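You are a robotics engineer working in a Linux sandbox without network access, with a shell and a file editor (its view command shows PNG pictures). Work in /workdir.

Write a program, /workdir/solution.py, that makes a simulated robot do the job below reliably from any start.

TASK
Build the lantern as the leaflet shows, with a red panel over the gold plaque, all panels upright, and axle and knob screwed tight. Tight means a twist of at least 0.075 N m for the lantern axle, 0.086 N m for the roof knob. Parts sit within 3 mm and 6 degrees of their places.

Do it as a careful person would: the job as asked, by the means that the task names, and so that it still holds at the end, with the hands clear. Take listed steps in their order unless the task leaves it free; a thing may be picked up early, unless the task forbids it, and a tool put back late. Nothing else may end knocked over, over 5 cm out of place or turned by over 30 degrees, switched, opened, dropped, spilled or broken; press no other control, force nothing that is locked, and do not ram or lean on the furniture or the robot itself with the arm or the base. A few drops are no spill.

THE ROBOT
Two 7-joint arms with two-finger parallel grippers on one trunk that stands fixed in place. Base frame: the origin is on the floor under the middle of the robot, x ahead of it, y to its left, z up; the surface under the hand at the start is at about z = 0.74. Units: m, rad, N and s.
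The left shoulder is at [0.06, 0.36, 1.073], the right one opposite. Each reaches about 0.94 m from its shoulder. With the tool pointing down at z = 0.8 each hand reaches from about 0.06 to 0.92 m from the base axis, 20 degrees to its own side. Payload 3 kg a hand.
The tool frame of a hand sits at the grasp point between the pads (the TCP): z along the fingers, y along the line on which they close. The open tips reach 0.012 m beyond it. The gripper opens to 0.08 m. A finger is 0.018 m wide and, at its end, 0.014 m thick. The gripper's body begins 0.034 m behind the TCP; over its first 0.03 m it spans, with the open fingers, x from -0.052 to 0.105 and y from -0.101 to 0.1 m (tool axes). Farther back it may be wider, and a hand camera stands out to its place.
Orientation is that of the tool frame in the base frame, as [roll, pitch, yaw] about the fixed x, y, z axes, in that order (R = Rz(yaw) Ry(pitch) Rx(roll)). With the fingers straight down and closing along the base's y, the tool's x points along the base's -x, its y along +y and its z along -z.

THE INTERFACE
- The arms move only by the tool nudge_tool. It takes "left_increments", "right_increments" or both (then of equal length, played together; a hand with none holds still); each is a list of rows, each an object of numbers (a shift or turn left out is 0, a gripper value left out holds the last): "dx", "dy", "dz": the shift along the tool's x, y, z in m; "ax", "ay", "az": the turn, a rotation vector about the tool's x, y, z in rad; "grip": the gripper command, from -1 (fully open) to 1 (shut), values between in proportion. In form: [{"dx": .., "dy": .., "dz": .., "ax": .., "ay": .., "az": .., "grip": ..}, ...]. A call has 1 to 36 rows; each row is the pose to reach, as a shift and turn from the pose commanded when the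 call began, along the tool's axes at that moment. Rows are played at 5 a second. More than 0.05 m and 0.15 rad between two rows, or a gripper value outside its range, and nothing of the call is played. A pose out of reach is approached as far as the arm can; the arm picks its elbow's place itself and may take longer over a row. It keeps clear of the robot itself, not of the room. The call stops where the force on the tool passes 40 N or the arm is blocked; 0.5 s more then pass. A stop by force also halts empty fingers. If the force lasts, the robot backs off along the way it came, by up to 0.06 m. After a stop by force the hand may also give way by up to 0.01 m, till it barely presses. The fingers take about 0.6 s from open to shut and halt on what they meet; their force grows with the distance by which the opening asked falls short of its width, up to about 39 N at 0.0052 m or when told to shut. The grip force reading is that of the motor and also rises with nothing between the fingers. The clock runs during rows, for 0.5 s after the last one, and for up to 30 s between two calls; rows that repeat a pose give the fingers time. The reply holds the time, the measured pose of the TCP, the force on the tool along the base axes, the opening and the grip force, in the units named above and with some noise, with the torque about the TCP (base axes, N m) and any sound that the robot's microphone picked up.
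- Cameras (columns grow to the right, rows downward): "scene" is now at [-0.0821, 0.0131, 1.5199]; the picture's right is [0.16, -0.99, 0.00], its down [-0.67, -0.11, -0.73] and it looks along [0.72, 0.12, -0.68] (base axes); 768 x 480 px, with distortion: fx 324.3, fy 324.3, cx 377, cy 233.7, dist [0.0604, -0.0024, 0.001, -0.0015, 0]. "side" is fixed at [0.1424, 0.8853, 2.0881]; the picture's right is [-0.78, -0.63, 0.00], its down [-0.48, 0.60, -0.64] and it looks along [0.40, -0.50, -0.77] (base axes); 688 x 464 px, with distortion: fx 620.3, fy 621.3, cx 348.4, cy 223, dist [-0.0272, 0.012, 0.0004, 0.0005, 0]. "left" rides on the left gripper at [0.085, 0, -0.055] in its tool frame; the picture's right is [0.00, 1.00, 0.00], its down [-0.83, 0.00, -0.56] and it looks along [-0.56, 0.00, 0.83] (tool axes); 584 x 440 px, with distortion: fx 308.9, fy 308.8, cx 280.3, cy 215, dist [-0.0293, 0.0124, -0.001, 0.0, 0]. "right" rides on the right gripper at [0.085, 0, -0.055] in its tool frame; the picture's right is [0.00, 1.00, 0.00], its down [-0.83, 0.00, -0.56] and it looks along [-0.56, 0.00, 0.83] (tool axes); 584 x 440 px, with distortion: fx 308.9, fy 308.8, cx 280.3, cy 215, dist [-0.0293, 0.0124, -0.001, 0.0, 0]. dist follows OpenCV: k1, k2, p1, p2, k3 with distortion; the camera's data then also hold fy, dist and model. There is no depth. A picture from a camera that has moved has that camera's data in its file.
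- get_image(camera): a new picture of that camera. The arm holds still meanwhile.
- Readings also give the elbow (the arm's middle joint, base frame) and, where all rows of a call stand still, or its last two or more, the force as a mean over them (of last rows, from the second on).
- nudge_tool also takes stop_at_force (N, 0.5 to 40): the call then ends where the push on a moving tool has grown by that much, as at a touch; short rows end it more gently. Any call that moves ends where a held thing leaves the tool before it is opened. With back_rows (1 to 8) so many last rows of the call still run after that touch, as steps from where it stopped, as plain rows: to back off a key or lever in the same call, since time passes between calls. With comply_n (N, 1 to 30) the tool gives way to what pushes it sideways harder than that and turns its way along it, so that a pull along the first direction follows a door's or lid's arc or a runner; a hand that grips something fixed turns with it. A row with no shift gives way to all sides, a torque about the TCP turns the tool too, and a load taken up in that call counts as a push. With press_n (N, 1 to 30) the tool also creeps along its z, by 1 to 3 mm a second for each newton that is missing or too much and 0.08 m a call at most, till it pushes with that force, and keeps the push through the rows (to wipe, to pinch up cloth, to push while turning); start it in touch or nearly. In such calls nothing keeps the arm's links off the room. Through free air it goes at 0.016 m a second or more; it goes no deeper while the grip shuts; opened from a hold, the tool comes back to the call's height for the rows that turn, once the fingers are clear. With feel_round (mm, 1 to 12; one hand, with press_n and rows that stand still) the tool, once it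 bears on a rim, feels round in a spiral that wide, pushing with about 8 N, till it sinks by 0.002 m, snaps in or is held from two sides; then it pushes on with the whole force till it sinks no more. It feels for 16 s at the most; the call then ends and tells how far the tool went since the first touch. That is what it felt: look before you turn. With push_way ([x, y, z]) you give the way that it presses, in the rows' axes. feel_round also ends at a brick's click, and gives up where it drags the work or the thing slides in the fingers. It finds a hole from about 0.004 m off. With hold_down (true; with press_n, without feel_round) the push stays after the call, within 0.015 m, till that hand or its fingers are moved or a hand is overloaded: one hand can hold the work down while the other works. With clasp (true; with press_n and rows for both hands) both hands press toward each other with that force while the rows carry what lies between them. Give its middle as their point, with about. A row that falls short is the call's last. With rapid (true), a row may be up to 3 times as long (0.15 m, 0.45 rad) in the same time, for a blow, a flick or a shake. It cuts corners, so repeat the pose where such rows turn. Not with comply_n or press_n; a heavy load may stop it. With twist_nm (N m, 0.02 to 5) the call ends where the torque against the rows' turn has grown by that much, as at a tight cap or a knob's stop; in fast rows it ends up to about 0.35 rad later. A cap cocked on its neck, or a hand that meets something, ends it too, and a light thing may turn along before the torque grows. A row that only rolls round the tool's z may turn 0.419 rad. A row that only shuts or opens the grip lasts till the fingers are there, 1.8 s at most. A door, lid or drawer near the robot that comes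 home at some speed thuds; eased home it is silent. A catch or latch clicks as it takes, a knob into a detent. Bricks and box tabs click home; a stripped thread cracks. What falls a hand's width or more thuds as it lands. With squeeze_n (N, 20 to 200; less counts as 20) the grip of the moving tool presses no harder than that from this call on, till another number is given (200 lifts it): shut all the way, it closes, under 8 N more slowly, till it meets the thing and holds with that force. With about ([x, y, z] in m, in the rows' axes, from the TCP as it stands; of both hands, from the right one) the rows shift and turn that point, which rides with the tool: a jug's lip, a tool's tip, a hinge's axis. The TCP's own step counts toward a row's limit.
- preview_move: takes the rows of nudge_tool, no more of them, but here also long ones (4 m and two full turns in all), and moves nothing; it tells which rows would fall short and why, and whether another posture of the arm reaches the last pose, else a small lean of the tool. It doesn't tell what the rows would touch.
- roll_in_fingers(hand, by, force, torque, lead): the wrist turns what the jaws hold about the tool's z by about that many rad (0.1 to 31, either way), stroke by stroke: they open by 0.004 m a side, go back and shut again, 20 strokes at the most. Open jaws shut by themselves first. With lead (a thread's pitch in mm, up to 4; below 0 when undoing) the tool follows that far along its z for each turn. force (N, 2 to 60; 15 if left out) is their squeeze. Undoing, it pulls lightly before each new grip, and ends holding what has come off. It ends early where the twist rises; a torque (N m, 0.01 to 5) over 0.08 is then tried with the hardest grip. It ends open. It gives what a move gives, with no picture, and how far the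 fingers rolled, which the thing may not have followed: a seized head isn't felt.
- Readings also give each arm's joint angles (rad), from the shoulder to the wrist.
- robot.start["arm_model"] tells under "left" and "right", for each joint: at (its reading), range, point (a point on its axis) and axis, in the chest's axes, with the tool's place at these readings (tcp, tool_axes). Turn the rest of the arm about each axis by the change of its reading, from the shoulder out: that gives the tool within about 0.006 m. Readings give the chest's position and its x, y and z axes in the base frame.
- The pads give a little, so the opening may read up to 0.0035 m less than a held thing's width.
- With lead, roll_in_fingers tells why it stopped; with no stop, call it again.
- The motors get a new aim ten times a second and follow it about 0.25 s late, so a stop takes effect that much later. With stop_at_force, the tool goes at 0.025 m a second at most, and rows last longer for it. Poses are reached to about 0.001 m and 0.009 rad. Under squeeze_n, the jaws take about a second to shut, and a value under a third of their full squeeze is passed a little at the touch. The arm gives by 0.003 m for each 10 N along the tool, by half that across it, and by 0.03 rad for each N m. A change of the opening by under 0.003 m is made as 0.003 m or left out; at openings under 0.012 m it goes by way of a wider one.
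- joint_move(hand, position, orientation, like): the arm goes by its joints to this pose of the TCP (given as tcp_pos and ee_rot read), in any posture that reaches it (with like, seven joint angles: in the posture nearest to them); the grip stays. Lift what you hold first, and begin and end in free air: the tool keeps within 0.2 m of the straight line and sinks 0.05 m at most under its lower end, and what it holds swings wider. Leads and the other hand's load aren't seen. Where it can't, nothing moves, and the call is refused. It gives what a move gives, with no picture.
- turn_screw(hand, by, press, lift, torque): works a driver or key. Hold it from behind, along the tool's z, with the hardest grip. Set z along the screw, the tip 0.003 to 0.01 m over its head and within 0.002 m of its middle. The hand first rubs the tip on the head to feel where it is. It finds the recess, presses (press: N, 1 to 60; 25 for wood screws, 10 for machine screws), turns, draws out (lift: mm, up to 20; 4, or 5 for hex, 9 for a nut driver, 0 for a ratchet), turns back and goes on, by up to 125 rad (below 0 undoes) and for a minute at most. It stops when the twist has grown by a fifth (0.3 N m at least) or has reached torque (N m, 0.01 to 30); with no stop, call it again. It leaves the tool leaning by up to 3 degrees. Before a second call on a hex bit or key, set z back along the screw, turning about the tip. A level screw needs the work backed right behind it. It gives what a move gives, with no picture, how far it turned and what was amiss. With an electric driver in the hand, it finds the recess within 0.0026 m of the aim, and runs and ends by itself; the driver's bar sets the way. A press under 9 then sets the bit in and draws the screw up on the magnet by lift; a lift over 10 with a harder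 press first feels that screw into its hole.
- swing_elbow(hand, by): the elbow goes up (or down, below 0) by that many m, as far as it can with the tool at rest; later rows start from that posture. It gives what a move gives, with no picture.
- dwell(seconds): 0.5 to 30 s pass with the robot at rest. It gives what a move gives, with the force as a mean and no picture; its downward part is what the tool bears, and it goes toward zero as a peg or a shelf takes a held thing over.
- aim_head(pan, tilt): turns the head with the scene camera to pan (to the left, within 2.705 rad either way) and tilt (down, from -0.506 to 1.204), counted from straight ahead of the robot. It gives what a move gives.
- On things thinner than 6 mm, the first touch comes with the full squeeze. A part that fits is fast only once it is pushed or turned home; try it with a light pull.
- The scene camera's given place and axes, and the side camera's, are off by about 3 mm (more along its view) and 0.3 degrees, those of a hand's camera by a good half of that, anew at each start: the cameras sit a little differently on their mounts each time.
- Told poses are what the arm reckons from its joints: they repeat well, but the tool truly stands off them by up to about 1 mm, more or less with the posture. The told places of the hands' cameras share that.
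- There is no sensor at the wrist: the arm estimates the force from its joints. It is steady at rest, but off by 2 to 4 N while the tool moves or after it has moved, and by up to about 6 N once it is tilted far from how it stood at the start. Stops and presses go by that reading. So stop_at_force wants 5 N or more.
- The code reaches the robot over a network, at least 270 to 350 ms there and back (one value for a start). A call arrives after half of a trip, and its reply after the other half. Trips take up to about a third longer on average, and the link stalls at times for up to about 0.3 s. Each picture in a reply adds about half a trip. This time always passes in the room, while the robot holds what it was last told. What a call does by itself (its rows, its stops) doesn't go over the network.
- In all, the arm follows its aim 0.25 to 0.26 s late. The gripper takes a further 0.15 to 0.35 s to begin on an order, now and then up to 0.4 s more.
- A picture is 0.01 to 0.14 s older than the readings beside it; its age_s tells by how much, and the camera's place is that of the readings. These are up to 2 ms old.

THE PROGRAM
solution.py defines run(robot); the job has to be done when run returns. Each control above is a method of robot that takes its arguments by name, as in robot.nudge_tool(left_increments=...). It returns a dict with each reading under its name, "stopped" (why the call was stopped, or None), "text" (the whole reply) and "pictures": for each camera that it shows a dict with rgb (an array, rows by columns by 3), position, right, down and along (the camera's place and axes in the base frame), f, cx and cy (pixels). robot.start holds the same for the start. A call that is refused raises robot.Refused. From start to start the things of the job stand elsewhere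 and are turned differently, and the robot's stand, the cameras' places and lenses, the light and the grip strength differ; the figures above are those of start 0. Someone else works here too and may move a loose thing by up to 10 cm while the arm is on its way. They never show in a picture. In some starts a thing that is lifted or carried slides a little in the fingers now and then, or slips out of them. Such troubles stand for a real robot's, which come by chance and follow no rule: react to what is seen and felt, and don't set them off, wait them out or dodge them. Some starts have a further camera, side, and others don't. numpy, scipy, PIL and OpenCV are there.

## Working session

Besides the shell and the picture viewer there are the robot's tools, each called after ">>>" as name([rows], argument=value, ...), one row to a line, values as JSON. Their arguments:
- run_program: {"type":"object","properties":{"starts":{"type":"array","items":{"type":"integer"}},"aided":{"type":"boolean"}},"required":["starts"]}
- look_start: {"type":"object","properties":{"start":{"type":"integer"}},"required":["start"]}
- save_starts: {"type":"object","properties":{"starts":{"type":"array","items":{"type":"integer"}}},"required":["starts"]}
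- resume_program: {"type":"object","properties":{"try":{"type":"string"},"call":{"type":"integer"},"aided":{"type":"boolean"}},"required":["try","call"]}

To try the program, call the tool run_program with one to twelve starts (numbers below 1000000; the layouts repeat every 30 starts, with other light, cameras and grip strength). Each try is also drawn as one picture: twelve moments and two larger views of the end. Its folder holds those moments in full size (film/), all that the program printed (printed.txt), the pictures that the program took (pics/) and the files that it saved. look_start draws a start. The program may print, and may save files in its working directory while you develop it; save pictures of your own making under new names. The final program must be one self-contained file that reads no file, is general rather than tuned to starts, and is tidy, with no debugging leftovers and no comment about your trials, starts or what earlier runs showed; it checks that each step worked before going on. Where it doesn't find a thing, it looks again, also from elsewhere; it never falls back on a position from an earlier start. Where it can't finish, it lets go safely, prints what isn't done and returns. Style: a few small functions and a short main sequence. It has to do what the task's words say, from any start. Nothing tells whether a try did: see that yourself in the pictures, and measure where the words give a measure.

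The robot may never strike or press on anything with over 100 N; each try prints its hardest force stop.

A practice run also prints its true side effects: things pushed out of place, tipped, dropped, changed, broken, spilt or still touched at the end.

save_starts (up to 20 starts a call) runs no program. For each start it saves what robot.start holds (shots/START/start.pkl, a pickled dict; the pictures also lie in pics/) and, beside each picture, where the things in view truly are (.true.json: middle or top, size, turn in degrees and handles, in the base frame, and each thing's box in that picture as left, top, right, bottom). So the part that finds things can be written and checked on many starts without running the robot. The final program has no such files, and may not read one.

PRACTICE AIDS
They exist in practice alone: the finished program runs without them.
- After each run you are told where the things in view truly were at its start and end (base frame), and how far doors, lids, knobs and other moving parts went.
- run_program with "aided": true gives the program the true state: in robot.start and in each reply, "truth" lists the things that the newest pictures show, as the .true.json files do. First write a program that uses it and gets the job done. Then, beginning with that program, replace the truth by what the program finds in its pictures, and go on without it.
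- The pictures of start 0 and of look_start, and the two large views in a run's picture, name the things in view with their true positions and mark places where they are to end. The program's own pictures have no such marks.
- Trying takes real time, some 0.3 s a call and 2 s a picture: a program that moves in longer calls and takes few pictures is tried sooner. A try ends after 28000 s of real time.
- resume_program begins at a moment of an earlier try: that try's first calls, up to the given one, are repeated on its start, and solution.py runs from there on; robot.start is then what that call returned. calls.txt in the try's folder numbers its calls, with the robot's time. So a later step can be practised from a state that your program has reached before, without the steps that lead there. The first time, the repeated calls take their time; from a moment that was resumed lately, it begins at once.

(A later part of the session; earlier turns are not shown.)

```bash
cd /workdir && cat src/g_scene.py src/h_look.py
```

```text
# ---------------------------------------------------------------- the things on the table

def cylinder(radius, low, high, sides=12):
    return np.vstack([ring(radius, low, sides), ring(radius, high, sides)])


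def across(width, heights, yaws=CIRCLE, out=0.0):
    """Grips across a part, best deep and at the first height; the camera is toward its foot or, in low grips, its top."""
    return [Grip(at(-(out + back) * heading(yaw), z), down(yaw + PI * up, PI * (up - 0.5)), width, 400 * back + 20 * (heights[0] - z) + 2 * up)
            for z in heights for up in {False, z < 0.03} for yaw in yaws for back in (0, 0.003, 0.006, 0.0095)]


class Thing:
    """shape gives its edges and bodies its bulk; a part is gripped across width, at grip over its foot."""

    def __init__(self, name, colour, shape, bodies, width=0, grip=0, yaws=ROUND, leans=(0,), **more):
        self.name, self.colour, self.shape, self.bodies, self.width = name, colour, shape, bodies, width
        self.grips = [Grip((0, 0, grip + 0.003 * bool(lean)), down(yaw, lean), width) for lean in leans for yaw in yaws]
        self.points = np.vstack([np.linspace(body[:, None], body[::2], 7).reshape(-1, 3) for body in bodies])
        self.height = self.points[:, 2].max()
        self.middle, self.top = self.height / 2 * Z, [self.height * Z]
        self.pose = self.slot = self.seat = None  # in the room, in its rack, and on the base once it is there
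        self.play = 0.003, 0.003, 0.05  # how far it may lean and turn where it stands
        self.squeeze, self.threaded, self.fallen = 200, False, False
        self.lying_grips = []
        self.rolls = [0]  # the turns about its axis that show other edges in the same outline
        self.top_mark = None  # tells how well pictures bear out which end is its top
        vars(self).update(more)


def all_things():
    knob_grips = [Grip((-0.004, 0, 0.013), down(yaw, level + lean), 0.025)
                  for yaw, level in ((PI, PI / 2), (0, -PI / 2)) for lean in (0, -0.4, 0.4, 0.7)]
    things = [
        Thing("base", "wood", base_shape, [cylinder(0.112, 0, 0.022, 6)]),
        Thing("block", "tan", block_shape, [box(0.056, 0.134, 0, 0.02)]),
        Thing("comb", "tan", comb_shape, [box(0.1, 0.069, 0, 0.024)]),
        Thing("leaflet", "white", None, [box(0.03, 0.21, 0, z) + z / 2 * X for z in (0.06, 0.14, 0.22, 0.32)]),
        Thing("roof", "red", roof_shape, [cylinder(0.112, 0, 0.02, 6), cylinder(0.08, 0, 0.035, 6), cylinder(0.015, 0, 0.055)],
              0.029, 0.049, leans=(0, 0.35, 0.55, 0.72), top=ring(0.065, 0.024, 6, PI / 6)),
        Thing("drum", "teal", drum_shape, [cylinder(0.029, 0, 0.073)], 0.055, 0.06, leans=(0, 0.4), squeeze=20,
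              lying_grips=across(0.055, [0.02]), top_mark=vanes_mark),
        Thing("lamp", "white", lamp_shape, [cylinder(0.027, 0, 0.022)], 0.054, 0.0145, leans=(0, 0.4), squeeze=20),
        Thing("knob", "gold", knob_shape, [KNOB_BODY], 0.025, 0.016, threaded=True, lying_grips=knob_grips),
        Thing("axle", "steel", axle_shape, [cylinder(0.007, 0, 0.041), cylinder(0.004, 0, 0.1875)], 0.0075, 0.168,
              slot=("block", AXLE_SLOT), threaded=True, lying_grips=across(0.0135, (0.031, 0.02)))]
    post_grips = across(0.0235, (0.07, 0.05, 0.028, 0.015))
    things += [Thing(f"post {k + 1}", "wood", post_shape, [cylinder(0.012, 0, 0.139)], 0.0235, 0.127, SIXTHS + PI / 6,
                     slot=("block", slot), lying_grips=post_grips, rolls=SIXTHS / 3) for k, slot in enumerate(POST_SLOTS)]
    panel_grips = across(0.075, (0.06, 0.04, 0.02), (PI / 2, -PI / 2)) + across(0.005, (0.06, 0.04, 0.02), (0, PI), 0.026)
    for name, colour, slots, contrast in (("red", "red", RED_SLOTS, -REDDER), ("yellow", "gold", YELLOW_SLOTS, -GOLDEN)):
        things += [Thing(f"{name} panel {k + 1}", colour, partial(panel_shape, contrast=contrast), [box(0.0375, 0.0025, 0, 0.123)],
                         0.005, 0.113, (0, PI), slot=("comb", slot), play=(0.035, 0.003, 0.05), lying_grips=panel_grips,
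                         top_mark=partial(plain_mark, colour)) for k, slot in enumerate(slots)]
    return {thing.name: thing for thing in things}


def cells(points):
    """Rows and columns of the grid under these points."""
    index = np.clip(((points[:, :2] - GRID[0, 0, :2]) / CELL).round().astype(int), 0, np.array(GRID.shape[:2]) - 1)
    return index[:, 0], index[:, 1]


def relief(things):
    """How high these things stand over each cell of the grid."""
    heights = np.zeros(GRID.shape[:2], np.float32)
    for points in sorted((thing.pose @ body for thing in things for body in thing.bodies), key=lambda p: p[:, 2].max()):
        cv2.fillConvexPoly(heights, cv2.convexHull(np.c_[cells(points)[::-1]].astype(np.int32)), points[:, 2].max())
    return heights


def distance_to(mask):
    return CELL * cv2.distanceTransform((~mask).astype(np.uint8), cv2.DIST_L2, 5)


class Room:
    """Tells how awkward poses of a hand are among some things."""

    def __init__(self, things):
        self.heights = relief(things)
        self.grown = [(n * CELL, cv2.dilate(self.heights, cv2.getStructuringElement(cv2.MORPH_ELLIPSE, (2 * n + 1,) * 2))) for n in (1, 2, 3, 5, 8)]

    def cost(self, hand, tool, opening):
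        stretch, twist = hand.stretch(tool), abs(hand.twist(tool) + hand.side * PI / 4)
        if not 0.3 < stretch < 0.7165 or twist + 0.7 * norm(tool.R[:2, 2]) > 2.6:
            return np.inf
        points, wrist = hand.body(tool, opening), hand.wrist(tool)
        under = cells(points)
        if (points[:, 2] < np.maximum(self.grown[0][1][under], TABLE - 0.001)).any() or (wrist[:, 2] < self.grown[2][1][cells(wrist)]).any():
            return np.inf
        close = np.array([(points[:, 2] < heights[under] + margin).sum() for margin, heights in self.grown])
        failures = sum(norm((aim.p - tool.p)[:2]) < 0.03 and (aim.R * tool.R).sum() > 2.9 for aim in hand.failed_aims)
        return (np.sqrt(close) @ (0, 1, 0.5, 0.2, 0.06) + 60 * max(stretch - 0.68, 0) + 3 * max(twist - 2.2, 0) + 4 * failures
                + 0.25 * abs(hand.twist(tool)) + 1.5 * norm(tool.R[:2, 2]) + 4 * max(-hand.side * tool.p[1], 0))

    def raised(self, hand, way):
        """The way, raised so that the hand and what it holds pass over everything."""
        load = hand.hold @ hand.held.points
        points = [np.vstack([hand.body(tool, hand.opening), tool @ load]) for tool in way]
        need = np.array([tool.p[2] + (np.maximum(self.grown[3][1][cells(p)], TABLE) + 0.03 - p[:, 2]).max() for tool, p in zip(way, points)])
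        steps = np.arange(len(way))
        heights = (np.maximum(need, [tool.p[2] for tool in way]) - 0.016 * (abs(steps[:, None] - steps) - 1).clip(0)).max(1)
        return [Pose(at(tool.p, z), tool.R) for tool, z in zip(way, heights)]


class Scene:
    """The robot's hands and what it knows of the table."""

    def __init__(self, robot):
        self.robot, self.things = robot, all_things()
        self.hands = [Hand(robot, name) for name in ("left", "right")]
        self.base = self.things["base"]
        self.table_edge = self.bare = None  # for each cell: how far inside the table's edge it is, whether it shows bare
        self.plaque_known = False
        self.busy = None  # the part that was last reached for

    def others(self, *things):
        return [thing for thing in self.things.values() if thing.pose and thing not in things and not self.holder(thing)]

    def holder(self, part):
        return next((hand for hand in self.hands if hand.held is part), None)

    def parts(self, kind):
        return [thing for thing in self.things.values() if kind in thing.name]

    def riders(self, rack):
        return [part for part in self.things.values() if part.slot and part.slot[0] == rack.name]

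    def nearest_hand(self, part):
        return min(self.hands, key=lambda hand: norm(hand.pose.p - part.pose.p))

    def put(self, thing, pose):
        """Notes where a thing stands, and with it the parts that it bears."""
        thing.pose = pose
        for part in self.riders(thing):
            part.pose = pose @ Pose(part.slot[1])
        for part in self.things.values() if thing is self.base else ():
            part.pose = pose @ part.seat if part.seat else part.pose

    def travel(self, hand, goal, opening=None):
        """Sends the other hand aside and takes this one to goal, above all that stands on the table."""
        for other in self.hands:
            if other is not hand and not other.held and norm(other.pose.p - other.aside.p) > 0.05:
                other.go_aside()
        self.cross(hand, goal, opening)

    def cross(self, hand, goal, opening=None):
        if hand.held:
            return self.carry(hand, goal)
        near = distance_to_way(hand.pose.p, goal.p) < 0.17
        hand.travel(goal, max(relief(self.others(self.things["leaflet"]))[near].max(), TABLE + 0.1) + 0.045, opening=opening)

    def carry(self, hand, goal):
        """Carries the held part to goal at an easy pace, over the table and no higher than things need."""
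        def risk(way):
            places = np.array([pose.p for pose in way])
            return places[:, 2].mean() + 0.1 * norm(np.diff(places, axis=0)).sum() + 3 * (0.08 - self.table_edge[cells(places)]).clip(0).mean()
        room, count = Room(self.others()), 4 + int(norm(goal.p - hand.pose.p) / 0.016)
        way = min((room.raised(hand, hand.way_to(goal, count, detour)) for detour in (0, -0.15, 0.15, -0.3, 0.3)), key=risk)
        hand.follow(2 * way[:1] + way + way[-1:], goal, pace=0.022)  # repeated poses keep the corners square

    def plan(self, part, places, grips):
        """The best hand, grip and place for taking a part to one of these places, if there are any."""
        room, best = Room(self.others(part)), (np.inf,)
        for hand in self.hands:
            picks = [(room.cost(hand, part.pose @ grip, grip.opening) + grip.cost, grip) for grip in grips]
            for cost, grip in sorted(picks, key=lambda pick: pick[0]):
                for place in places or [part.pose] if cost < best[0] else ():
                    swing = abs(hand.twist(place @ grip) - hand.twist(part.pose @ grip))
                    total = cost + room.cost(hand, place @ grip, grip.opening) + 0.15 * swing
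                    best = min(best, (total, hand, grip, place), key=lambda option: option[0])
        if best[0] == np.inf:
            raise OutOfReach(f"no hand gets at the {part.name}")
        return best[1:]


def distance_to_way(first, last):
    """For each cell, how far it is from the straight way between two points."""
    way, offset = (last - first)[:2], GRID[..., :2] - first[:2]
    return norm(offset - np.clip(offset @ way / (way @ way + 1e-9), 0, 1)[..., None] * way)


# ---------------------------------------------------------------- looking

LYING = turn(PI / 2 * Y)
LOOKOUTS = ((0.66, 0.28), (0.66, -0.2)), ((0.6, 0.5), (0.64, -0.05)), ((0.64, 0.05), (0.6, -0.5))


def fit_standing(views, thing, pose, reach):
    """Fits a thing that rests on something, within about reach of this pose."""
    return best_fit(views, thing.shape, pose, (reach, reach, 0.0008, *thing.play), standing(pose.p, pose.yaw))


def fit_knob(views, knob, middle):
    """The knob, standing or lying any way round this point."""
    poses = [standing(at(middle, TABLE))] + [Pose(at(middle - 0.014 * heading(a), TABLE + 0.0122), turn(a * Z) @ LYING) for a in ROUND]
    tries = [fit(views, knob.shape, pose, (0.004, 0.004, 0, 0, 0, 0.15), Pose(at(middle, TABLE))) for pose in poses]
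    return max(tries, key=lambda result: result[1])


def find(scene, chart, thing, allowed):
    """Searches the chart for a thing and notes its place."""
    probes, yaws, least = LOOKS[thing.name]
    riders, weight = [part for part in scene.riders(thing) if part.colour in COLOURS], 1 - sum(probe[2] for probe in probes)
    for part in riders:
        points = lattice(0.8 * part.points[:, 0].max() * np.array([-1, 0, 1]), [0], (0.062, 0.118))
        probes = probes + [(part.colour, part.slot[1] + points, weight / len(riders))]
    if thing.pose and len(yaws) > 1 and thing.shape:
        yaws = thing.pose.yaw + np.arange(-6, 6) * PI / 36
    pose, score = chart.search(probes, yaws, allowed)
    close = [view for view in chart.views if view.camera.p[2] < 1.35]
    if thing.name == "knob":
        pose, share = fit_knob(close, thing, pose.p)
    elif thing.shape:
        pose, share = fit_standing(close, thing, pose, 0.005)
        if thing.pose and (again := fit_standing(close, thing, thing.pose, 0.003))[1] > max(share - 0.1, 0.3):
            pose, share = again
        pose = standing(at(pose.p, TABLE), pose.yaw)
    found = score > least or thing.shape and share > 0.3 and score > 0.6 * least
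    if found:
        scene.put(thing, pose)
    return found


def find_plaque(scene, chart):
    """Turns the base's frame so that the plaque lies between its sockets 0 and 1."""
    spots = lattice((0.098, 0.0995), np.linspace(-0.018, 0.018, 7), [0.0195])
    gold = [chart.share("gold", (scene.base.pose @ standing((0, 0, 0), a + PI / 6) @ spots)[None]).mean() for a in SIXTHS]
    if max(gold) > 0.25 + sorted(gold)[-2]:
        scene.put(scene.base, scene.base.pose @ standing((0, 0, 0), SIXTHS[np.argmax(gold)]))
        scene.plaque_known = True


def find_table(scene, chart):
    shows, say = chart.look_up("table", GRID + TABLE * Z)
    scene.bare = (shows * (say > 0)).max(0) > 0.5
    inner = distance_to(chart.share("table", GRID + TABLE * Z) < 0.5) > 0.014
    _, patches, sizes, _ = cv2.connectedComponentsWithStats(inner.astype(np.uint8))
    largest = (patches == 1 + sizes[1:, cv2.CC_STAT_AREA].argmax()).astype(np.uint8)
    top = cv2.fillConvexPoly(largest, cv2.convexHull(cv2.findNonZero(largest)), 1)
    scene.table_edge = distance_to(top == 0) + 0.01 * top


def survey(scene, all_round=False):
    """Finds all that stands on the table; for what it misses it looks again from elsewhere. Gives the hands' views."""
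    views = []
    for spots in LOOKOUTS:
        for hand, spot in sorted(zip(scene.hands, spots), key=lambda move: abs(move[0].pose.p[1]) - abs(move[1][1])):
            scene.cross(hand, hand.within_reach(Pose((*spot, 1.12), down(0, 0.35))), None if hand.held else 0.08)
        views += [hand.look().without(*hand.hiding()) for hand in scene.hands]
        if all_round and spots != LOOKOUTS[-1]:
            continue
        chart = Map(views + [View(scene.robot.get_image(camera="scene")["pictures"]["scene"])])
        find_table(scene, chart)
        missing, found = [], []
        for thing in map(scene.things.get, LOOKS):
            if thing.seat or thing.fallen or scene.holder(thing):
                continue
            needed = thing.width or thing is scene.base or scene.riders(thing)
            if not find(scene, chart, thing, (scene.table_edge > 0) & (relief(found) == 0)) and needed:
                missing.append(thing.name)
            elif thing.pose:
                found.append(thing)
        if "base" not in missing and not any(part.seat for part in scene.parts("post")):
            find_plaque(scene, chart)
        if not missing and scene.plaque_known:
            return views
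    raise Trouble("can't find the " + " or the ".join(missing or ["plaque"]))


def clear_view(scene, hand, thing):
    """A new view, less the hand and the tall things that stand before this one."""
    view = hand.look()

    def distance(other):
        return norm((other.pose.p - view.camera.p)[:2])
    before = [other for other in scene.others(thing) if other.width and other.height > 0.05 and distance(other) < distance(thing) - 0.01]
    before += [other for other in scene.hands if other.held is thing]
    return view.without(*hand.hiding(), *[other.pose @ body for other in before for body in other.bodies])


def see(scene, hand, part, reach):
    pose, share = fit_standing([clear_view(scene, hand, part)], part, part.pose, reach)
    if share < 0.3:
        raise Trouble(f"the {part.name} isn't seen where it was")
    part.pose = pose


def see_held(hand, view):
    """Finds how the held part sits in the fingers now."""
    part, pose = hand.held, hand.pose @ hand.hold
    near = best_fit([view], part.shape, pose, (0.001, 0.0004, 0.0015, 0.004, 0.01, 0.02), hand.pose)
    far = best_fit([view], part.shape, pose, (0.002, 0.0004, 0.007, 0.004, 0.012, 0.02), hand.pose)
    pose, share = far if far[1] > near[1] + 0.08 else near
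    if share < 0.25:
        raise Trouble(f"the {part.name} isn't seen in the fingers")
    hand.hold = hand.pose.inverse() @ pose


def see_lantern(scene, hand, view, marks, point):
    """Finds the base by these marks; its pose is noted so that this point of it comes out right."""
    base = scene.base
    pose, share = best_fit([view.without(*hand.hiding())], marks, base.pose, (0.003, 0.003, 0.0005, 0.002, 0.002, 0.025))
    if share < 0.25:
        raise Trouble("the lantern isn't seen where it was")
    scene.put(base, standing(at(pose @ point - turn(pose.yaw * Z) @ point, TABLE), pose.yaw))


def look_over(scene, thing, stands, count=1):
    """Views of a thing from above and from different sides; stands are the camera's distances and leans, the best first."""
    room, views = Room(scene.others()), []
    options = [(room.cost(hand, tool, 0.08) + 2 * rank, hand, yaw, tool)
               for rank, (distance, lean) in enumerate(stands) for hand in scene.hands for yaw in ROUND
               for tool in [Pose(thing.pose @ thing.middle, down(yaw, lean)) @ Pose(-(hand.mount @ (distance * Z)))]]
    options = sorted((option for option in options if option[0] < np.inf), key=lambda option: option[0])
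    if not options:
        raise OutOfReach(f"no hand gets over the {thing.name}")
    while options and len(views) < count:
        _, hand, yaw, tool = min(options, key=lambda option: option[0] + 2 * bool(views and option[1] is not hand))
        scene.travel(hand, tool, 0.08)
        views.append(hand.look().without(*hand.hiding()))
        options = [option for option in options if abs(wrap(option[2] - yaw)) > 1.4]
    return views


def clues_to(scene, view, part):
    """For each pixel: 1 where the part's colour shows unexplained, -1 where the part isn't, 0 where it may be hidden."""
    def beside(things):
        return cv2.erode(view.without(*[thing.pose @ body for thing in things for body in thing.bodies]).free, np.ones((7, 7)))
    others = scene.others(part)
    alike = [thing for thing in others if thing.width or thing.height > 0.05 or part.colour in (thing.colour, "steel")]
    on_table = 1 - view.without(GRID[scene.table_edge > 0] + TABLE * Z).free
    return np.where(blotches(view, part.colour), beside(alike) * on_table, -beside([thing for thing in others if thing.height > 0.05]))


def at_rest(part, pose):
    """The pose, set square on the table if it is nearly so."""
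    up = unit(pose.R[2] * (abs(pose.R[2]) > 0.2))
    square = Pose(pose @ part.middle, turn(np.cross(pose.R @ up, Z)) @ pose.R) @ Pose(-part.middle)
    height = (square @ part.points)[:, 2].min() - TABLE
    return square.shifted(-height * Z) if height < 0.004 else pose


def rests(part, middle):
    """The ways in which a stubby part, whose outline tells little, may stand or lie at this point."""
    turns = [np.eye(3)] + [turn(a * Z) @ LYING for a in CIRCLE[:36:2]] if part.height < 0.1 else []
    return [at_rest(part, Pose(at(middle, TABLE), R) @ Pose(-part.middle)) for R in turns]


def fit_any_way(views, part, poses, flips=(0, PI)):
    """Fits a part near one of these poses, with either end up and any way round; gives its pose and the share."""
    chart, spread = Map(views), (0.003, 0.003, 0.003, 0.04, 0.04, 0.04)

    def merit(result):
        return result[1] + 0.05 * result[0].R[2, 2] + (0.5 * part.top_mark(chart, result[0]) if part.top_mark else 0)
    ways = [pose @ Pose(part.middle, turn(flip * Y) @ turn(roll * Z)) @ Pose(-part.middle)
            for pose in poses for flip in flips for roll in part.rolls]
    spread = spread[:5] + (0.15 if len(part.rolls) > 1 else 0.04,)
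    pose, share = max((best_fit(views, part.shape, way, spread, way @ Pose(part.middle)) for way in ways), key=merit)
    for _ in range(2):
        pose, share = best_fit(views, part.shape, pose, spread, pose @ Pose(part.middle))
    return pose, share


def locate(scene, part, far_views):
    """Finds a part however it has fallen: roughly in the far views or where it was last, then closely from above."""
    guesses, part.fallen = [part.pose], True
    if far_views:
        clues = [clues_to(scene, view, part) for view in far_views]
        votes = sum(sample(clue.clip(0), view.project(GRID + (TABLE + 0.02) * Z)) for view, clue in zip(far_views, clues))
        votes = cv2.blur(votes, (3, 3)) * (scene.table_edge > 0)
        guesses.insert(0, hunt(far_views, clues, part, GRID[votes >= 0.4 * votes.max()]))
    for part.pose in guesses:
        views = look_over(scene, part, ((0.22, 0.2), (0.3, 0.2), (0.25, -0.25), (0.35, -0.25)), 3)
        outline_at = hunt(views, [clues_to(scene, view, part) for view in views], part, (part.pose @ part.middle)[None])
        pose, share = fit_any_way(views, part, [outline_at, part.pose] + rests(part, outline_at @ part.middle))
        if share > 0.35:
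            part.pose, part.slot, part.play = at_rest(part, pose), None, (0.01, 0.01, 0.05)
            return
    raise Trouble(f"the {part.name} can't be found")


def height_over_seat(scene, views, part, doubt=0.0):
    """How far above its seat a part is seen, or None; away from the seat it has to match better by doubt."""
    seat, reach = scene.base.pose @ part.seat, 0.001 * len(views)
    shape = panel_top_shape if "panel" in part.name else part.shape
    tries = [best_fit(views, shape, seat.shifted(z * Z), (reach, reach, 0.003, 0.004, 0.004, 0.02)) for z in (0, 0.008, 0.016, 0.025, 0.034)]
    pose, share = max(tries, key=lambda result: result[1] - doubt * (result[0].p[2] > seat.p[2] + 0.004))
    part.pose = pose if share > 0.25 else seat
    return pose.p[2] - seat.p[2] if share > 0.25 else None


def views_round(scene, hand, part):
    """Two views of a part on the lantern from above, a quarter turn apart."""
    top = at(part.pose.p, max(part.pose.p[2] + part.height + 0.025, TABLE + AXLE_TOP + 0.025))
    yaws = bearing(top - hand.shoulder) - hand.side * PI / 4 + np.array([-PI / 4, PI / 4])
    views = []
    for yaw in yaws if hand.twist(hand.pose) < -hand.side * PI / 4 else yaws[::-1]:
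        scene.travel(hand, hand.within_reach(Pose(top, down(yaw))), 0.05)
        views.append(clear_view(scene, hand, part))
    return views
```

```bash
cd /workdir && cat src/i_handle.py src/j_steps.py
```

```text
# ---------------------------------------------------------------- handling

def take(scene, part, hand, grip):
    """Grips a part; it is seen from above and again between the fingers."""
    scene.busy = part
    rise = (part.pose @ np.vstack(part.bodies))[:, 2].max() + 0.045 - (part.pose @ grip).p[2]
    scene.travel(hand, (part.pose @ grip).shifted(rise * Z), grip.opening)
    see(scene, hand, part, 0.004)
    hand.move((part.pose @ grip).shifted((rise - 0.015) * Z), part.pose @ grip, stop_at_force=10)
    if norm(hand.pose.p - part.pose @ grip.p) > 0.004:
        raise hand.failure(f"met something on its way to the {part.name}")
    see(scene, hand, part, 0.002)
    hand.settle(Pose(at(part.pose @ grip.p, hand.pose.p[2]), part.pose.R @ grip.R), 0.0013)
    offset = hand.pose.inverse() @ (part.pose @ grip.p)
    hand.shut(part.squeeze if grip.width < 0.07 else 20)
    if abs(hand.opening - grip.width) > 0.004:
        raise hand.failure(f"missed the {part.name}")
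    hand.held, hand.grip, hand.hold = part, grip, grip.inverse().shifted(offset * (1, 0, 1))


def let_go(hand):
    part = hand.held
    part.pose, part.slot, part.fallen = hand.pose @ hand.hold, None, False
    hand.open(hand.grip.opening - 0.002)
    hand.move(hand.within_reach(hand.pose.shifted(0.07 * Z)))


def set_down(scene, hand, place):
    scene.travel(hand, hand.carrying(place.shifted(0.02 * Z)))
    see_held(hand, hand.look())
    hand.move(hand.carrying(place.shifted(0.012 * Z)), hand.carrying(place.shifted(-0.001 * Z)), stop_at_force=6)
    let_go(hand)


def free_spots(scene, part, allowed):
    """For each hand, a few bare spots of the table with room around them."""
    gap, spots = distance_to(relief(scene.others(part)) > 0), []
    allowed = allowed & (gap > 0.045) & (scene.table_edge > 0.055) & (distance_to(~scene.bare) > 0.03)
    for hand in scene.hands:
        reach = norm(GRID[..., :2] - hand.shoulder[:2])
        cost = norm(GRID[..., :2] - part.pose.p[:2]) + 5 * (0.11 - gap).clip(0) + 3 * (reach - 0.66).clip(0)
        cost += 4 * (0.13 - scene.table_edge).clip(0)
        cost[~allowed | (reach > 0.77)] = np.inf
        for _ in range(6):
            if cost.min() < np.inf:
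                spots.append(GRID.reshape(-1, 3)[cost.argmin()] + TABLE * Z)
                cost[norm(GRID[..., :2] - spots[-1][:2]) < 0.08] = np.inf
    return spots


def lay_down(scene, hand):
    """Puts what a hand holds, if anything, on a free spot of the table."""
    for spot in free_spots(scene, hand.held, True) if hand.held else ():
        tool = Pose(spot + 0.01 * Z, down(bearing(spot - hand.shoulder)))
        if hand.stretch(tool) < 0.71:
            scene.travel(hand, tool.shifted((0.025 + hand.held.height) * Z))
            hand.move(tool, stop_at_force=6)
            return let_go(hand)


def is_lying(part):
    return part.pose.R[2, 2] < 0.7


def shift(scene, part, places):
    hand, grip, place = scene.plan(part, places, part.lying_grips if is_lying(part) else part.grips)
    take(scene, part, hand, grip)
    set_down(scene, hand, place)


def same_way_up(part, spots):
    return [Pose(at(spot, part.pose.p[2]), turn(a * Z) @ part.pose.R) for spot in spots for a in ROUND[::2]]


def drag(scene, thing, points, way):
    """Draws a thing this way over the table, with the shut fingertips on one of these points of its top."""
    room = Room(scene.others(thing))

    def cost(hand, tool):
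        poses = [tool.shifted(part * way) for part in (0, 0.25, 0.5, 0.75, 1)]
        return 0.6 * sum(room.cost(hand, pose, 0) for pose in poses) + 3 * abs(hand.twist(poses[0]) - hand.twist(poses[-1]))
    options = [(hand, Pose(point + (0.012 * np.cos(lean) + 0.009 * abs(np.sin(lean))) * Z, down(yaw, lean)))
               for point in points for hand in scene.hands for yaw in ROUND for lean in (0, 0.3, -0.3, 0.55, 0.8)]
    hand, touch = min(options, key=lambda option: cost(*option))
    if cost(hand, touch) == np.inf:
        raise OutOfReach(f"no hand gets at the {thing.name}")
    scene.travel(hand, touch.shifted(0.015 * Z), 0)
    if not hand.move(touch.shifted(-0.012 * Z), stop_at_force=6):
        raise hand.failure(f"missed the {thing.name}")
    pressed = Pose(at(touch.p, hand.pose.p[2] - (0.002 if thing.width else 0.004)), touch.R)
    hand.move(pressed, pressed.shifted(way), pressed.shifted(way + 0.008 * Z), pressed.shifted(way + 0.035 * Z), pace=0.014)
    scene.put(thing, thing.pose.shifted(way))


def draw_free(scene, part):
    """Draws a part a short way, to where the fingers get round it."""
    room, points = Room(scene.others(part)), part.pose @ part.points
    grips = [grip for grip in (part.lying_grips if is_lying(part) else part.grips) if (part.pose @ grip).R[2, 2] < -0.9]
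    rise = (part.points.max(0) / abs(part.pose.R[2]).clip(0.001))[:2].min()
    back = [part.pose @ (k * part.middle) + rise * Z for k in (1, 0.6, 1.4, 0.3, 1.7)] if is_lying(part) else part.pose @ part.top

    def blocked(way):
        under = cells(points + way)
        return np.mean((room.heights[under] > points[:, 2] + 0.002) | (scene.table_edge[under] == 0))

    def handy(way):
        return any(room.cost(hand, (part.pose @ grip).shifted(way + 0.001 * Z), grip.opening + 0.016) < 15 for hand in scene.hands for grip in grips)
    for way in (length * heading(a) for length in (0.03, 0.05, 0.08, 0.11, 0.15, 0.2) for a in ROUND):
        if max(blocked(k * way) for k in np.linspace(0.1, 1, 10)) <= blocked(0 * Z) + 0.01 and handy(way):
            with suppress(OutOfReach):
                drag(scene, part, back, way)
                return locate(scene, part, [])
    raise OutOfReach(f"no hand gets at the {part.name}")


def hand_over(scene, giver):
    """Holds a part that is gripped across upright before the robot, where the other hand takes it by its top."""
    part, taker = giver.held, next(hand for hand in scene.hands if hand is not giver)
    lean = giver.grip.R[2, 0] * PI / 2
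    offer = Pose((0.6, 0.08 * giver.side, 0.98), down(giver.side * lean, lean))
    back = Pose(-0.08 * Z)
    scene.travel(giver, Room(scene.others()).raised(giver, [offer, offer @ back])[0])
    part.pose, room = giver.pose @ giver.hold, Room([giver])

    def best_grip():
        return min(part.grips, key=lambda grip: room.cost(taker, part.pose @ grip, grip.opening))
    scene.travel(taker, (part.pose @ best_grip()).shifted(0.06 * Z), best_grip().opening)
    part.pose, _ = fit_any_way([clear_view(scene, taker, part)], part, [part.pose], flips=[0])
    take(scene, part, taker, best_grip())
    giver.open(giver.grip.opening)
    giver.move(giver.pose @ back)
    scene.carry(taker, taker.pose.shifted(-0.08 * giver.side * Y))


def plan_pick(scene, part, places):
    """The hand, grip and place for a part; one that no hand gets at is drawn free first, unless that would topple it."""
    for drags_left in (3, 2, 1, 0):
        try:
            return scene.plan(part, [], part.lying_grips) if is_lying(part) else scene.plan(part, places, part.grips)
        except OutOfReach:
            if not drags_left or part.height > 0.1 and not is_lying(part):
                raise
            draw_free(scene, part)


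def take_for(scene, part, places):
    """Gets a part by its top into a hand that can take it to one of these places; gives the hand and that place."""
    if not scene.holder(part):
        take(scene, part, *plan_pick(scene, part, places)[:2])
    if scene.holder(part).grip not in part.grips:
        hand_over(scene, scene.holder(part))
    hand, room = scene.holder(part), Room(scene.others())

    def cost(place):
        tool = hand.carrying(place)
        return room.cost(hand, tool, hand.grip.opening) + 0.15 * abs(hand.twist(tool) - hand.twist(hand.pose))
    return hand, min(places, key=cost)


def line_up(scene, hand, seat, entry, hover, marks):
    """Brings the held part over its seat on the base, to just above entry, where it meets the lantern."""
    def at_height(z):
        return hand.carrying(scene.base.pose @ Pose(at(seat.p, z), seat.R))
    scene.travel(hand, at_height(entry + hover))
    for _ in range(3):
        view = hand.look()
        see_held(hand, view)
        if marks:
            see_lantern(scene, hand, view, marks, at(seat.p, entry))
        if norm((at_height(entry + hover).p - hand.pose.p)[:2]) < 0.004:
            break
        hand.move(at_height(entry + hover))
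    hand.settle(at_height(entry + 0.004), 0.0007, hand.hold.p)


def lower(hand, depth, slack=0.0025):
    """Lowers the held part till its foot is this high over the table; where it catches, it feels for the way in."""
    def left_to_go():
        return (hand.pose @ hand.hold).p[2] - TABLE - depth
    for _ in range(6):
        before = left_to_go()
        hand.move(hand.pose.shifted(-(before + 0.001) * Z), stop_at_force=8)
        if slack < left_to_go() > before - 0.002:
            hand.nudge([{}], press_n=10, feel_round=4, push_way=(-Z @ hand.pose.R).tolist())
        if left_to_go() < slack:
            return
    raise Trouble(f"the {hand.held.name} doesn't go in")


def check_seated(scene, hand, part):
    height = None if "panel" in part.name else height_over_seat(scene, [clear_view(scene, hand, part)], part, 0.1)
    if height is None or abs(height) > 0.005:
        height = height_over_seat(scene, views_round(scene, hand, part), part, 0.1)
    if height is None or abs(height) > 0.005:
        raise Trouble(f"the {part.name} isn't seen in its place")


def mount(scene, part, seats, marks, entry, hover, depth):
    """Brings a part to one of its seats: lined up by the marks at hover over entry, and let go at depth."""
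    if part.seat:
        return
    hand, place = take_for(scene, part, [scene.base.pose @ Pose(at(seat.p, depth), seat.R) for seat in seats])
    seat = min(seats, key=lambda seat: abs(wrap((scene.base.pose @ seat).yaw - place.yaw)))
    line_up(scene, hand, seat, entry, hover, marks)
    lower(hand, depth)
    let_go(hand)
    part.seat, part.pose = seat, scene.base.pose @ seat
    if not part.threaded:
        check_seated(scene, hand, part)


def roll(scene, hand, part, by):
    """Turns a part on its thread with the hardest grip; tells how far the fingers went and if the twist ended it."""
    yaw = bearing(part.pose.p - hand.shoulder) - hand.side * PI / 4
    hand.travel(Pose(part.pose @ part.grips[0].p, down(yaw)), 0, opening=part.width + 0.016)
    try:
        reply = hand.read(scene.robot.roll_in_fingers(hand=hand.name, by=by, force=60, torque=0.2, lead=1000 * LEAD))
    except scene.robot.Refused:
        hand.read(scene.robot.dwell(seconds=1))
        return 0, False
    return reply["fingers rolled"], "twist" in (reply["stopped"] or "")


def screw(scene, part):
    """Rolls a part down its thread till, on its seat, it takes the full twist or the hardest grip turns it no deeper."""
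    hand, heights, rolled, firm = scene.nearest_hand(part), [], 0, False
    for _ in range(10):
        heights.append(height_over_seat(scene, views_round(scene, hand, part), part))
        if heights[-1] is None:
            raise Trouble(f"the {part.name} isn't seen on its thread")
        if len(heights) > 2 and max(heights[-2:]) < 0.0025 and (firm or heights[-2] - heights[-1] < LEAD * (rolled / (2 * PI) - 1)):
            return
        rolled, firm = roll(scene, hand, part, 16 if heights[-1] > 0.001 else 11)
    raise Trouble(f"the {part.name} doesn't get tight")


# ---------------------------------------------------------------- the steps

def on_axis(z, yaws=ROUND):
    return [standing((0, 0, z), yaw) for yaw in yaws]


def working_spot(scene):
    """Where the base should stand for both hands to reach all round it, with a clear way there."""
    here = scene.base.pose.p
    reach = np.max([norm(GRID[..., :2] - hand.shoulder[:2]) for hand in scene.hands], 0)
    if reach[cells(here[None])] < 0.695:
        return here
    gap = distance_to(relief([thing for thing in scene.others(scene.base) if thing.name in ("block", "comb", "roof")]) > 0)
    spots = GRID.reshape(-1, 3)
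    narrowest = np.min([gap[cells(here + part * (spots - here))] for part in np.linspace(0.15, 1, 12)], 0).reshape(gap.shape)
    cost = (norm(GRID[..., :2] - here[:2]) + 8 * (reach - 0.675).clip(0) + 6 * (0.135 - gap).clip(0)
            + 40 * (0.115 - narrowest).clip(0) + 40 * (0.1 - scene.table_edge).clip(0))
    return at(spots[cost.argmin()], TABLE)


def see_knob(scene):
    knob = scene.busy = scene.things["knob"]
    knob.pose, share = fit_knob(look_over(scene, knob, [(0.16, 0.4), (0.25, 0.2)]), knob, knob.pose @ (0, 0, 0.014))
    if share < 0.4:
        raise Trouble("the knob isn't seen where it was")


def stand_up(scene, knob, spots):
    """Turns the lying knob nearly upright, in a grip that leans one way at first and the other way after."""
    grips = [Grip((-0.004, 0, 0.013), down(yaw, lean), knob.width) for yaw, lean in ((PI, 1.03), (0, -0.73))]
    places = [standing(spot + 0.0025 * Z, yaw) @ Pose((0, 0, 0), turn(0.19 * Y)) for spot in spots for yaw in ROUND[::2]]
    try:
        hand, grip, place = scene.plan(knob, places, grips)
    except OutOfReach:
        room = Room(scene.others(knob))
        ways = [(hand, grip) for hand in scene.hands for grip in grips if any(room.cost(hand, place @ grip, 0.043) < 6 for place in places)]
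        handy = [pose for pose in same_way_up(knob, spots) if any(room.cost(hand, pose @ grip, 0.043) < 4 for hand, grip in ways)]
        return shift(scene, knob, handy)
    take(scene, knob, hand, grip)
    set_down(scene, hand, place)


def ready_knob(scene, off_way):
    """Has the knob stand upright, this far off the lantern's way."""
    knob = scene.things["knob"]
    for hand in scene.hands:
        lay_down(scene, hand)
    for _ in range(7):
        see_knob(scene)
        spots = free_spots(scene, knob, off_way > 0.24)
        if is_lying(knob):
            try:
                stand_up(scene, knob, spots)
            except OutOfReach:
                draw_free(scene, knob)
        elif off_way[cells(knob.pose.p[None])] < 0.22:
            shift(scene, knob, same_way_up(knob, spots))
        else:
            return
    raise Trouble("the knob doesn't stand up")


def bring_base_near(scene):
    for hand in scene.hands:
        lay_down(scene, hand)
    for slides in range(3):
        here, goal = scene.base.pose.p, working_spot(scene)
        off_way = distance_to_way(here, goal)

        def in_the_way(part):
            return off_way[cells(part.pose.p[None])] < min(0.155, norm((part.pose.p - here)[:2]) - 0.005)
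        for part in filter(in_the_way, map(scene.things.get, ("drum", "lamp"))):
            shift(scene, part, same_way_up(part, free_spots(scene, part, off_way > 0.19)))
        if slides == 0 or in_the_way(scene.things["knob"]):
            try:
                ready_knob(scene, off_way)
            except OutOfReach:
                if in_the_way(scene.things["knob"]):
                    raise
        if norm((goal - here)[:2]) < 0.015:
            return
        scene.busy = None
        drag(scene, scene.base, [at(here + 0.05 * unit(goal - here), TABLE + 0.022)], at(goal - here, 0))
        survey(scene)


def fit_axle(scene, axle):
    mount(scene, axle, on_axis(0.022), base_shape, entry=0.038, hover=0.012, depth=0.024)
    screw(scene, axle)
    scene.plaque_known = False  # the base may have turned with the axle


def thread_on(scene, part, z, hover):
    """Threads a part on the axle as far as the gripper can go, and lets it slide home."""
    marks = group((base_shape, Pose((0, 0, 0))), (partial(tip_shape, low=0.06), Pose(0.022 * Z)))
    mount(scene, part, on_axis(z), marks, AXLE_TOP, hover, depth=AXLE_TOP - 0.026 - part.grips[0].p[2])


def set_post(scene, post, socket):
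    seats = [standing(at(SOCKET * heading(SIXTHS[socket]), 0.01), SIXTHS[socket] + a) for a in SIXTHS[::2]]
    mount(scene, post, seats, base_shape, entry=0.022, hover=0.012, depth=0.01)


def set_panel(scene, panel, side):
    angle = SIXTHS[side] + PI / 6
    middle = at(SOCKET * 0.866 * heading(angle), 0.023)
    posts = [(post_shape, post.seat) for post in scene.parts("post") if post.seat and norm((post.seat.p - middle)[:2]) < 0.05]
    mount(scene, panel, [standing(middle, angle + a) for a in (PI / 2, -PI / 2)], group((base_shape, Pose((0, 0, 0))), *posts),
          entry=0.149, hover=0.02, depth=AXLE_TOP - 0.027 - 0.113)


def put_roof(scene, roof):
    """The roof hides the lantern, so the hand that will bring it looks there first."""
    seats = on_axis(0.1395, SIXTHS)
    if not roof.seat and not scene.holder(roof):
        hand, grip, place = plan_pick(scene, roof, [scene.base.pose @ seat for seat in seats])
        scene.travel(hand, (place @ grip).shifted(0.06 * Z), 0.05)
        marks = group((partial(tip_shape, low=0.12), Pose(0.022 * Z)), *[(post_shape, post.seat) for post in scene.parts("post")])
        see_lantern(scene, hand, hand.look(), marks, AXLE_TOP * Z)
        take(scene, roof, hand, grip)
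    mount(scene, roof, seats, None, AXLE_TOP, hover=0.015, depth=0.1395)


def screw_knob(scene, knob):
    if not knob.seat and not any(hand.held and hand.grip in knob.grips for hand in scene.hands):
        ready_knob(scene, 0.05 + distance_to_way(scene.base.pose.p, scene.base.pose.p))
    marks = group((roof_shape, scene.things["roof"].seat), (partial(tip_shape, low=0.174), Pose(0.022 * Z)))
    mount(scene, knob, on_axis(0.194), marks, AXLE_TOP, hover=0.025, depth=0.202)
    screw(scene, knob)
```

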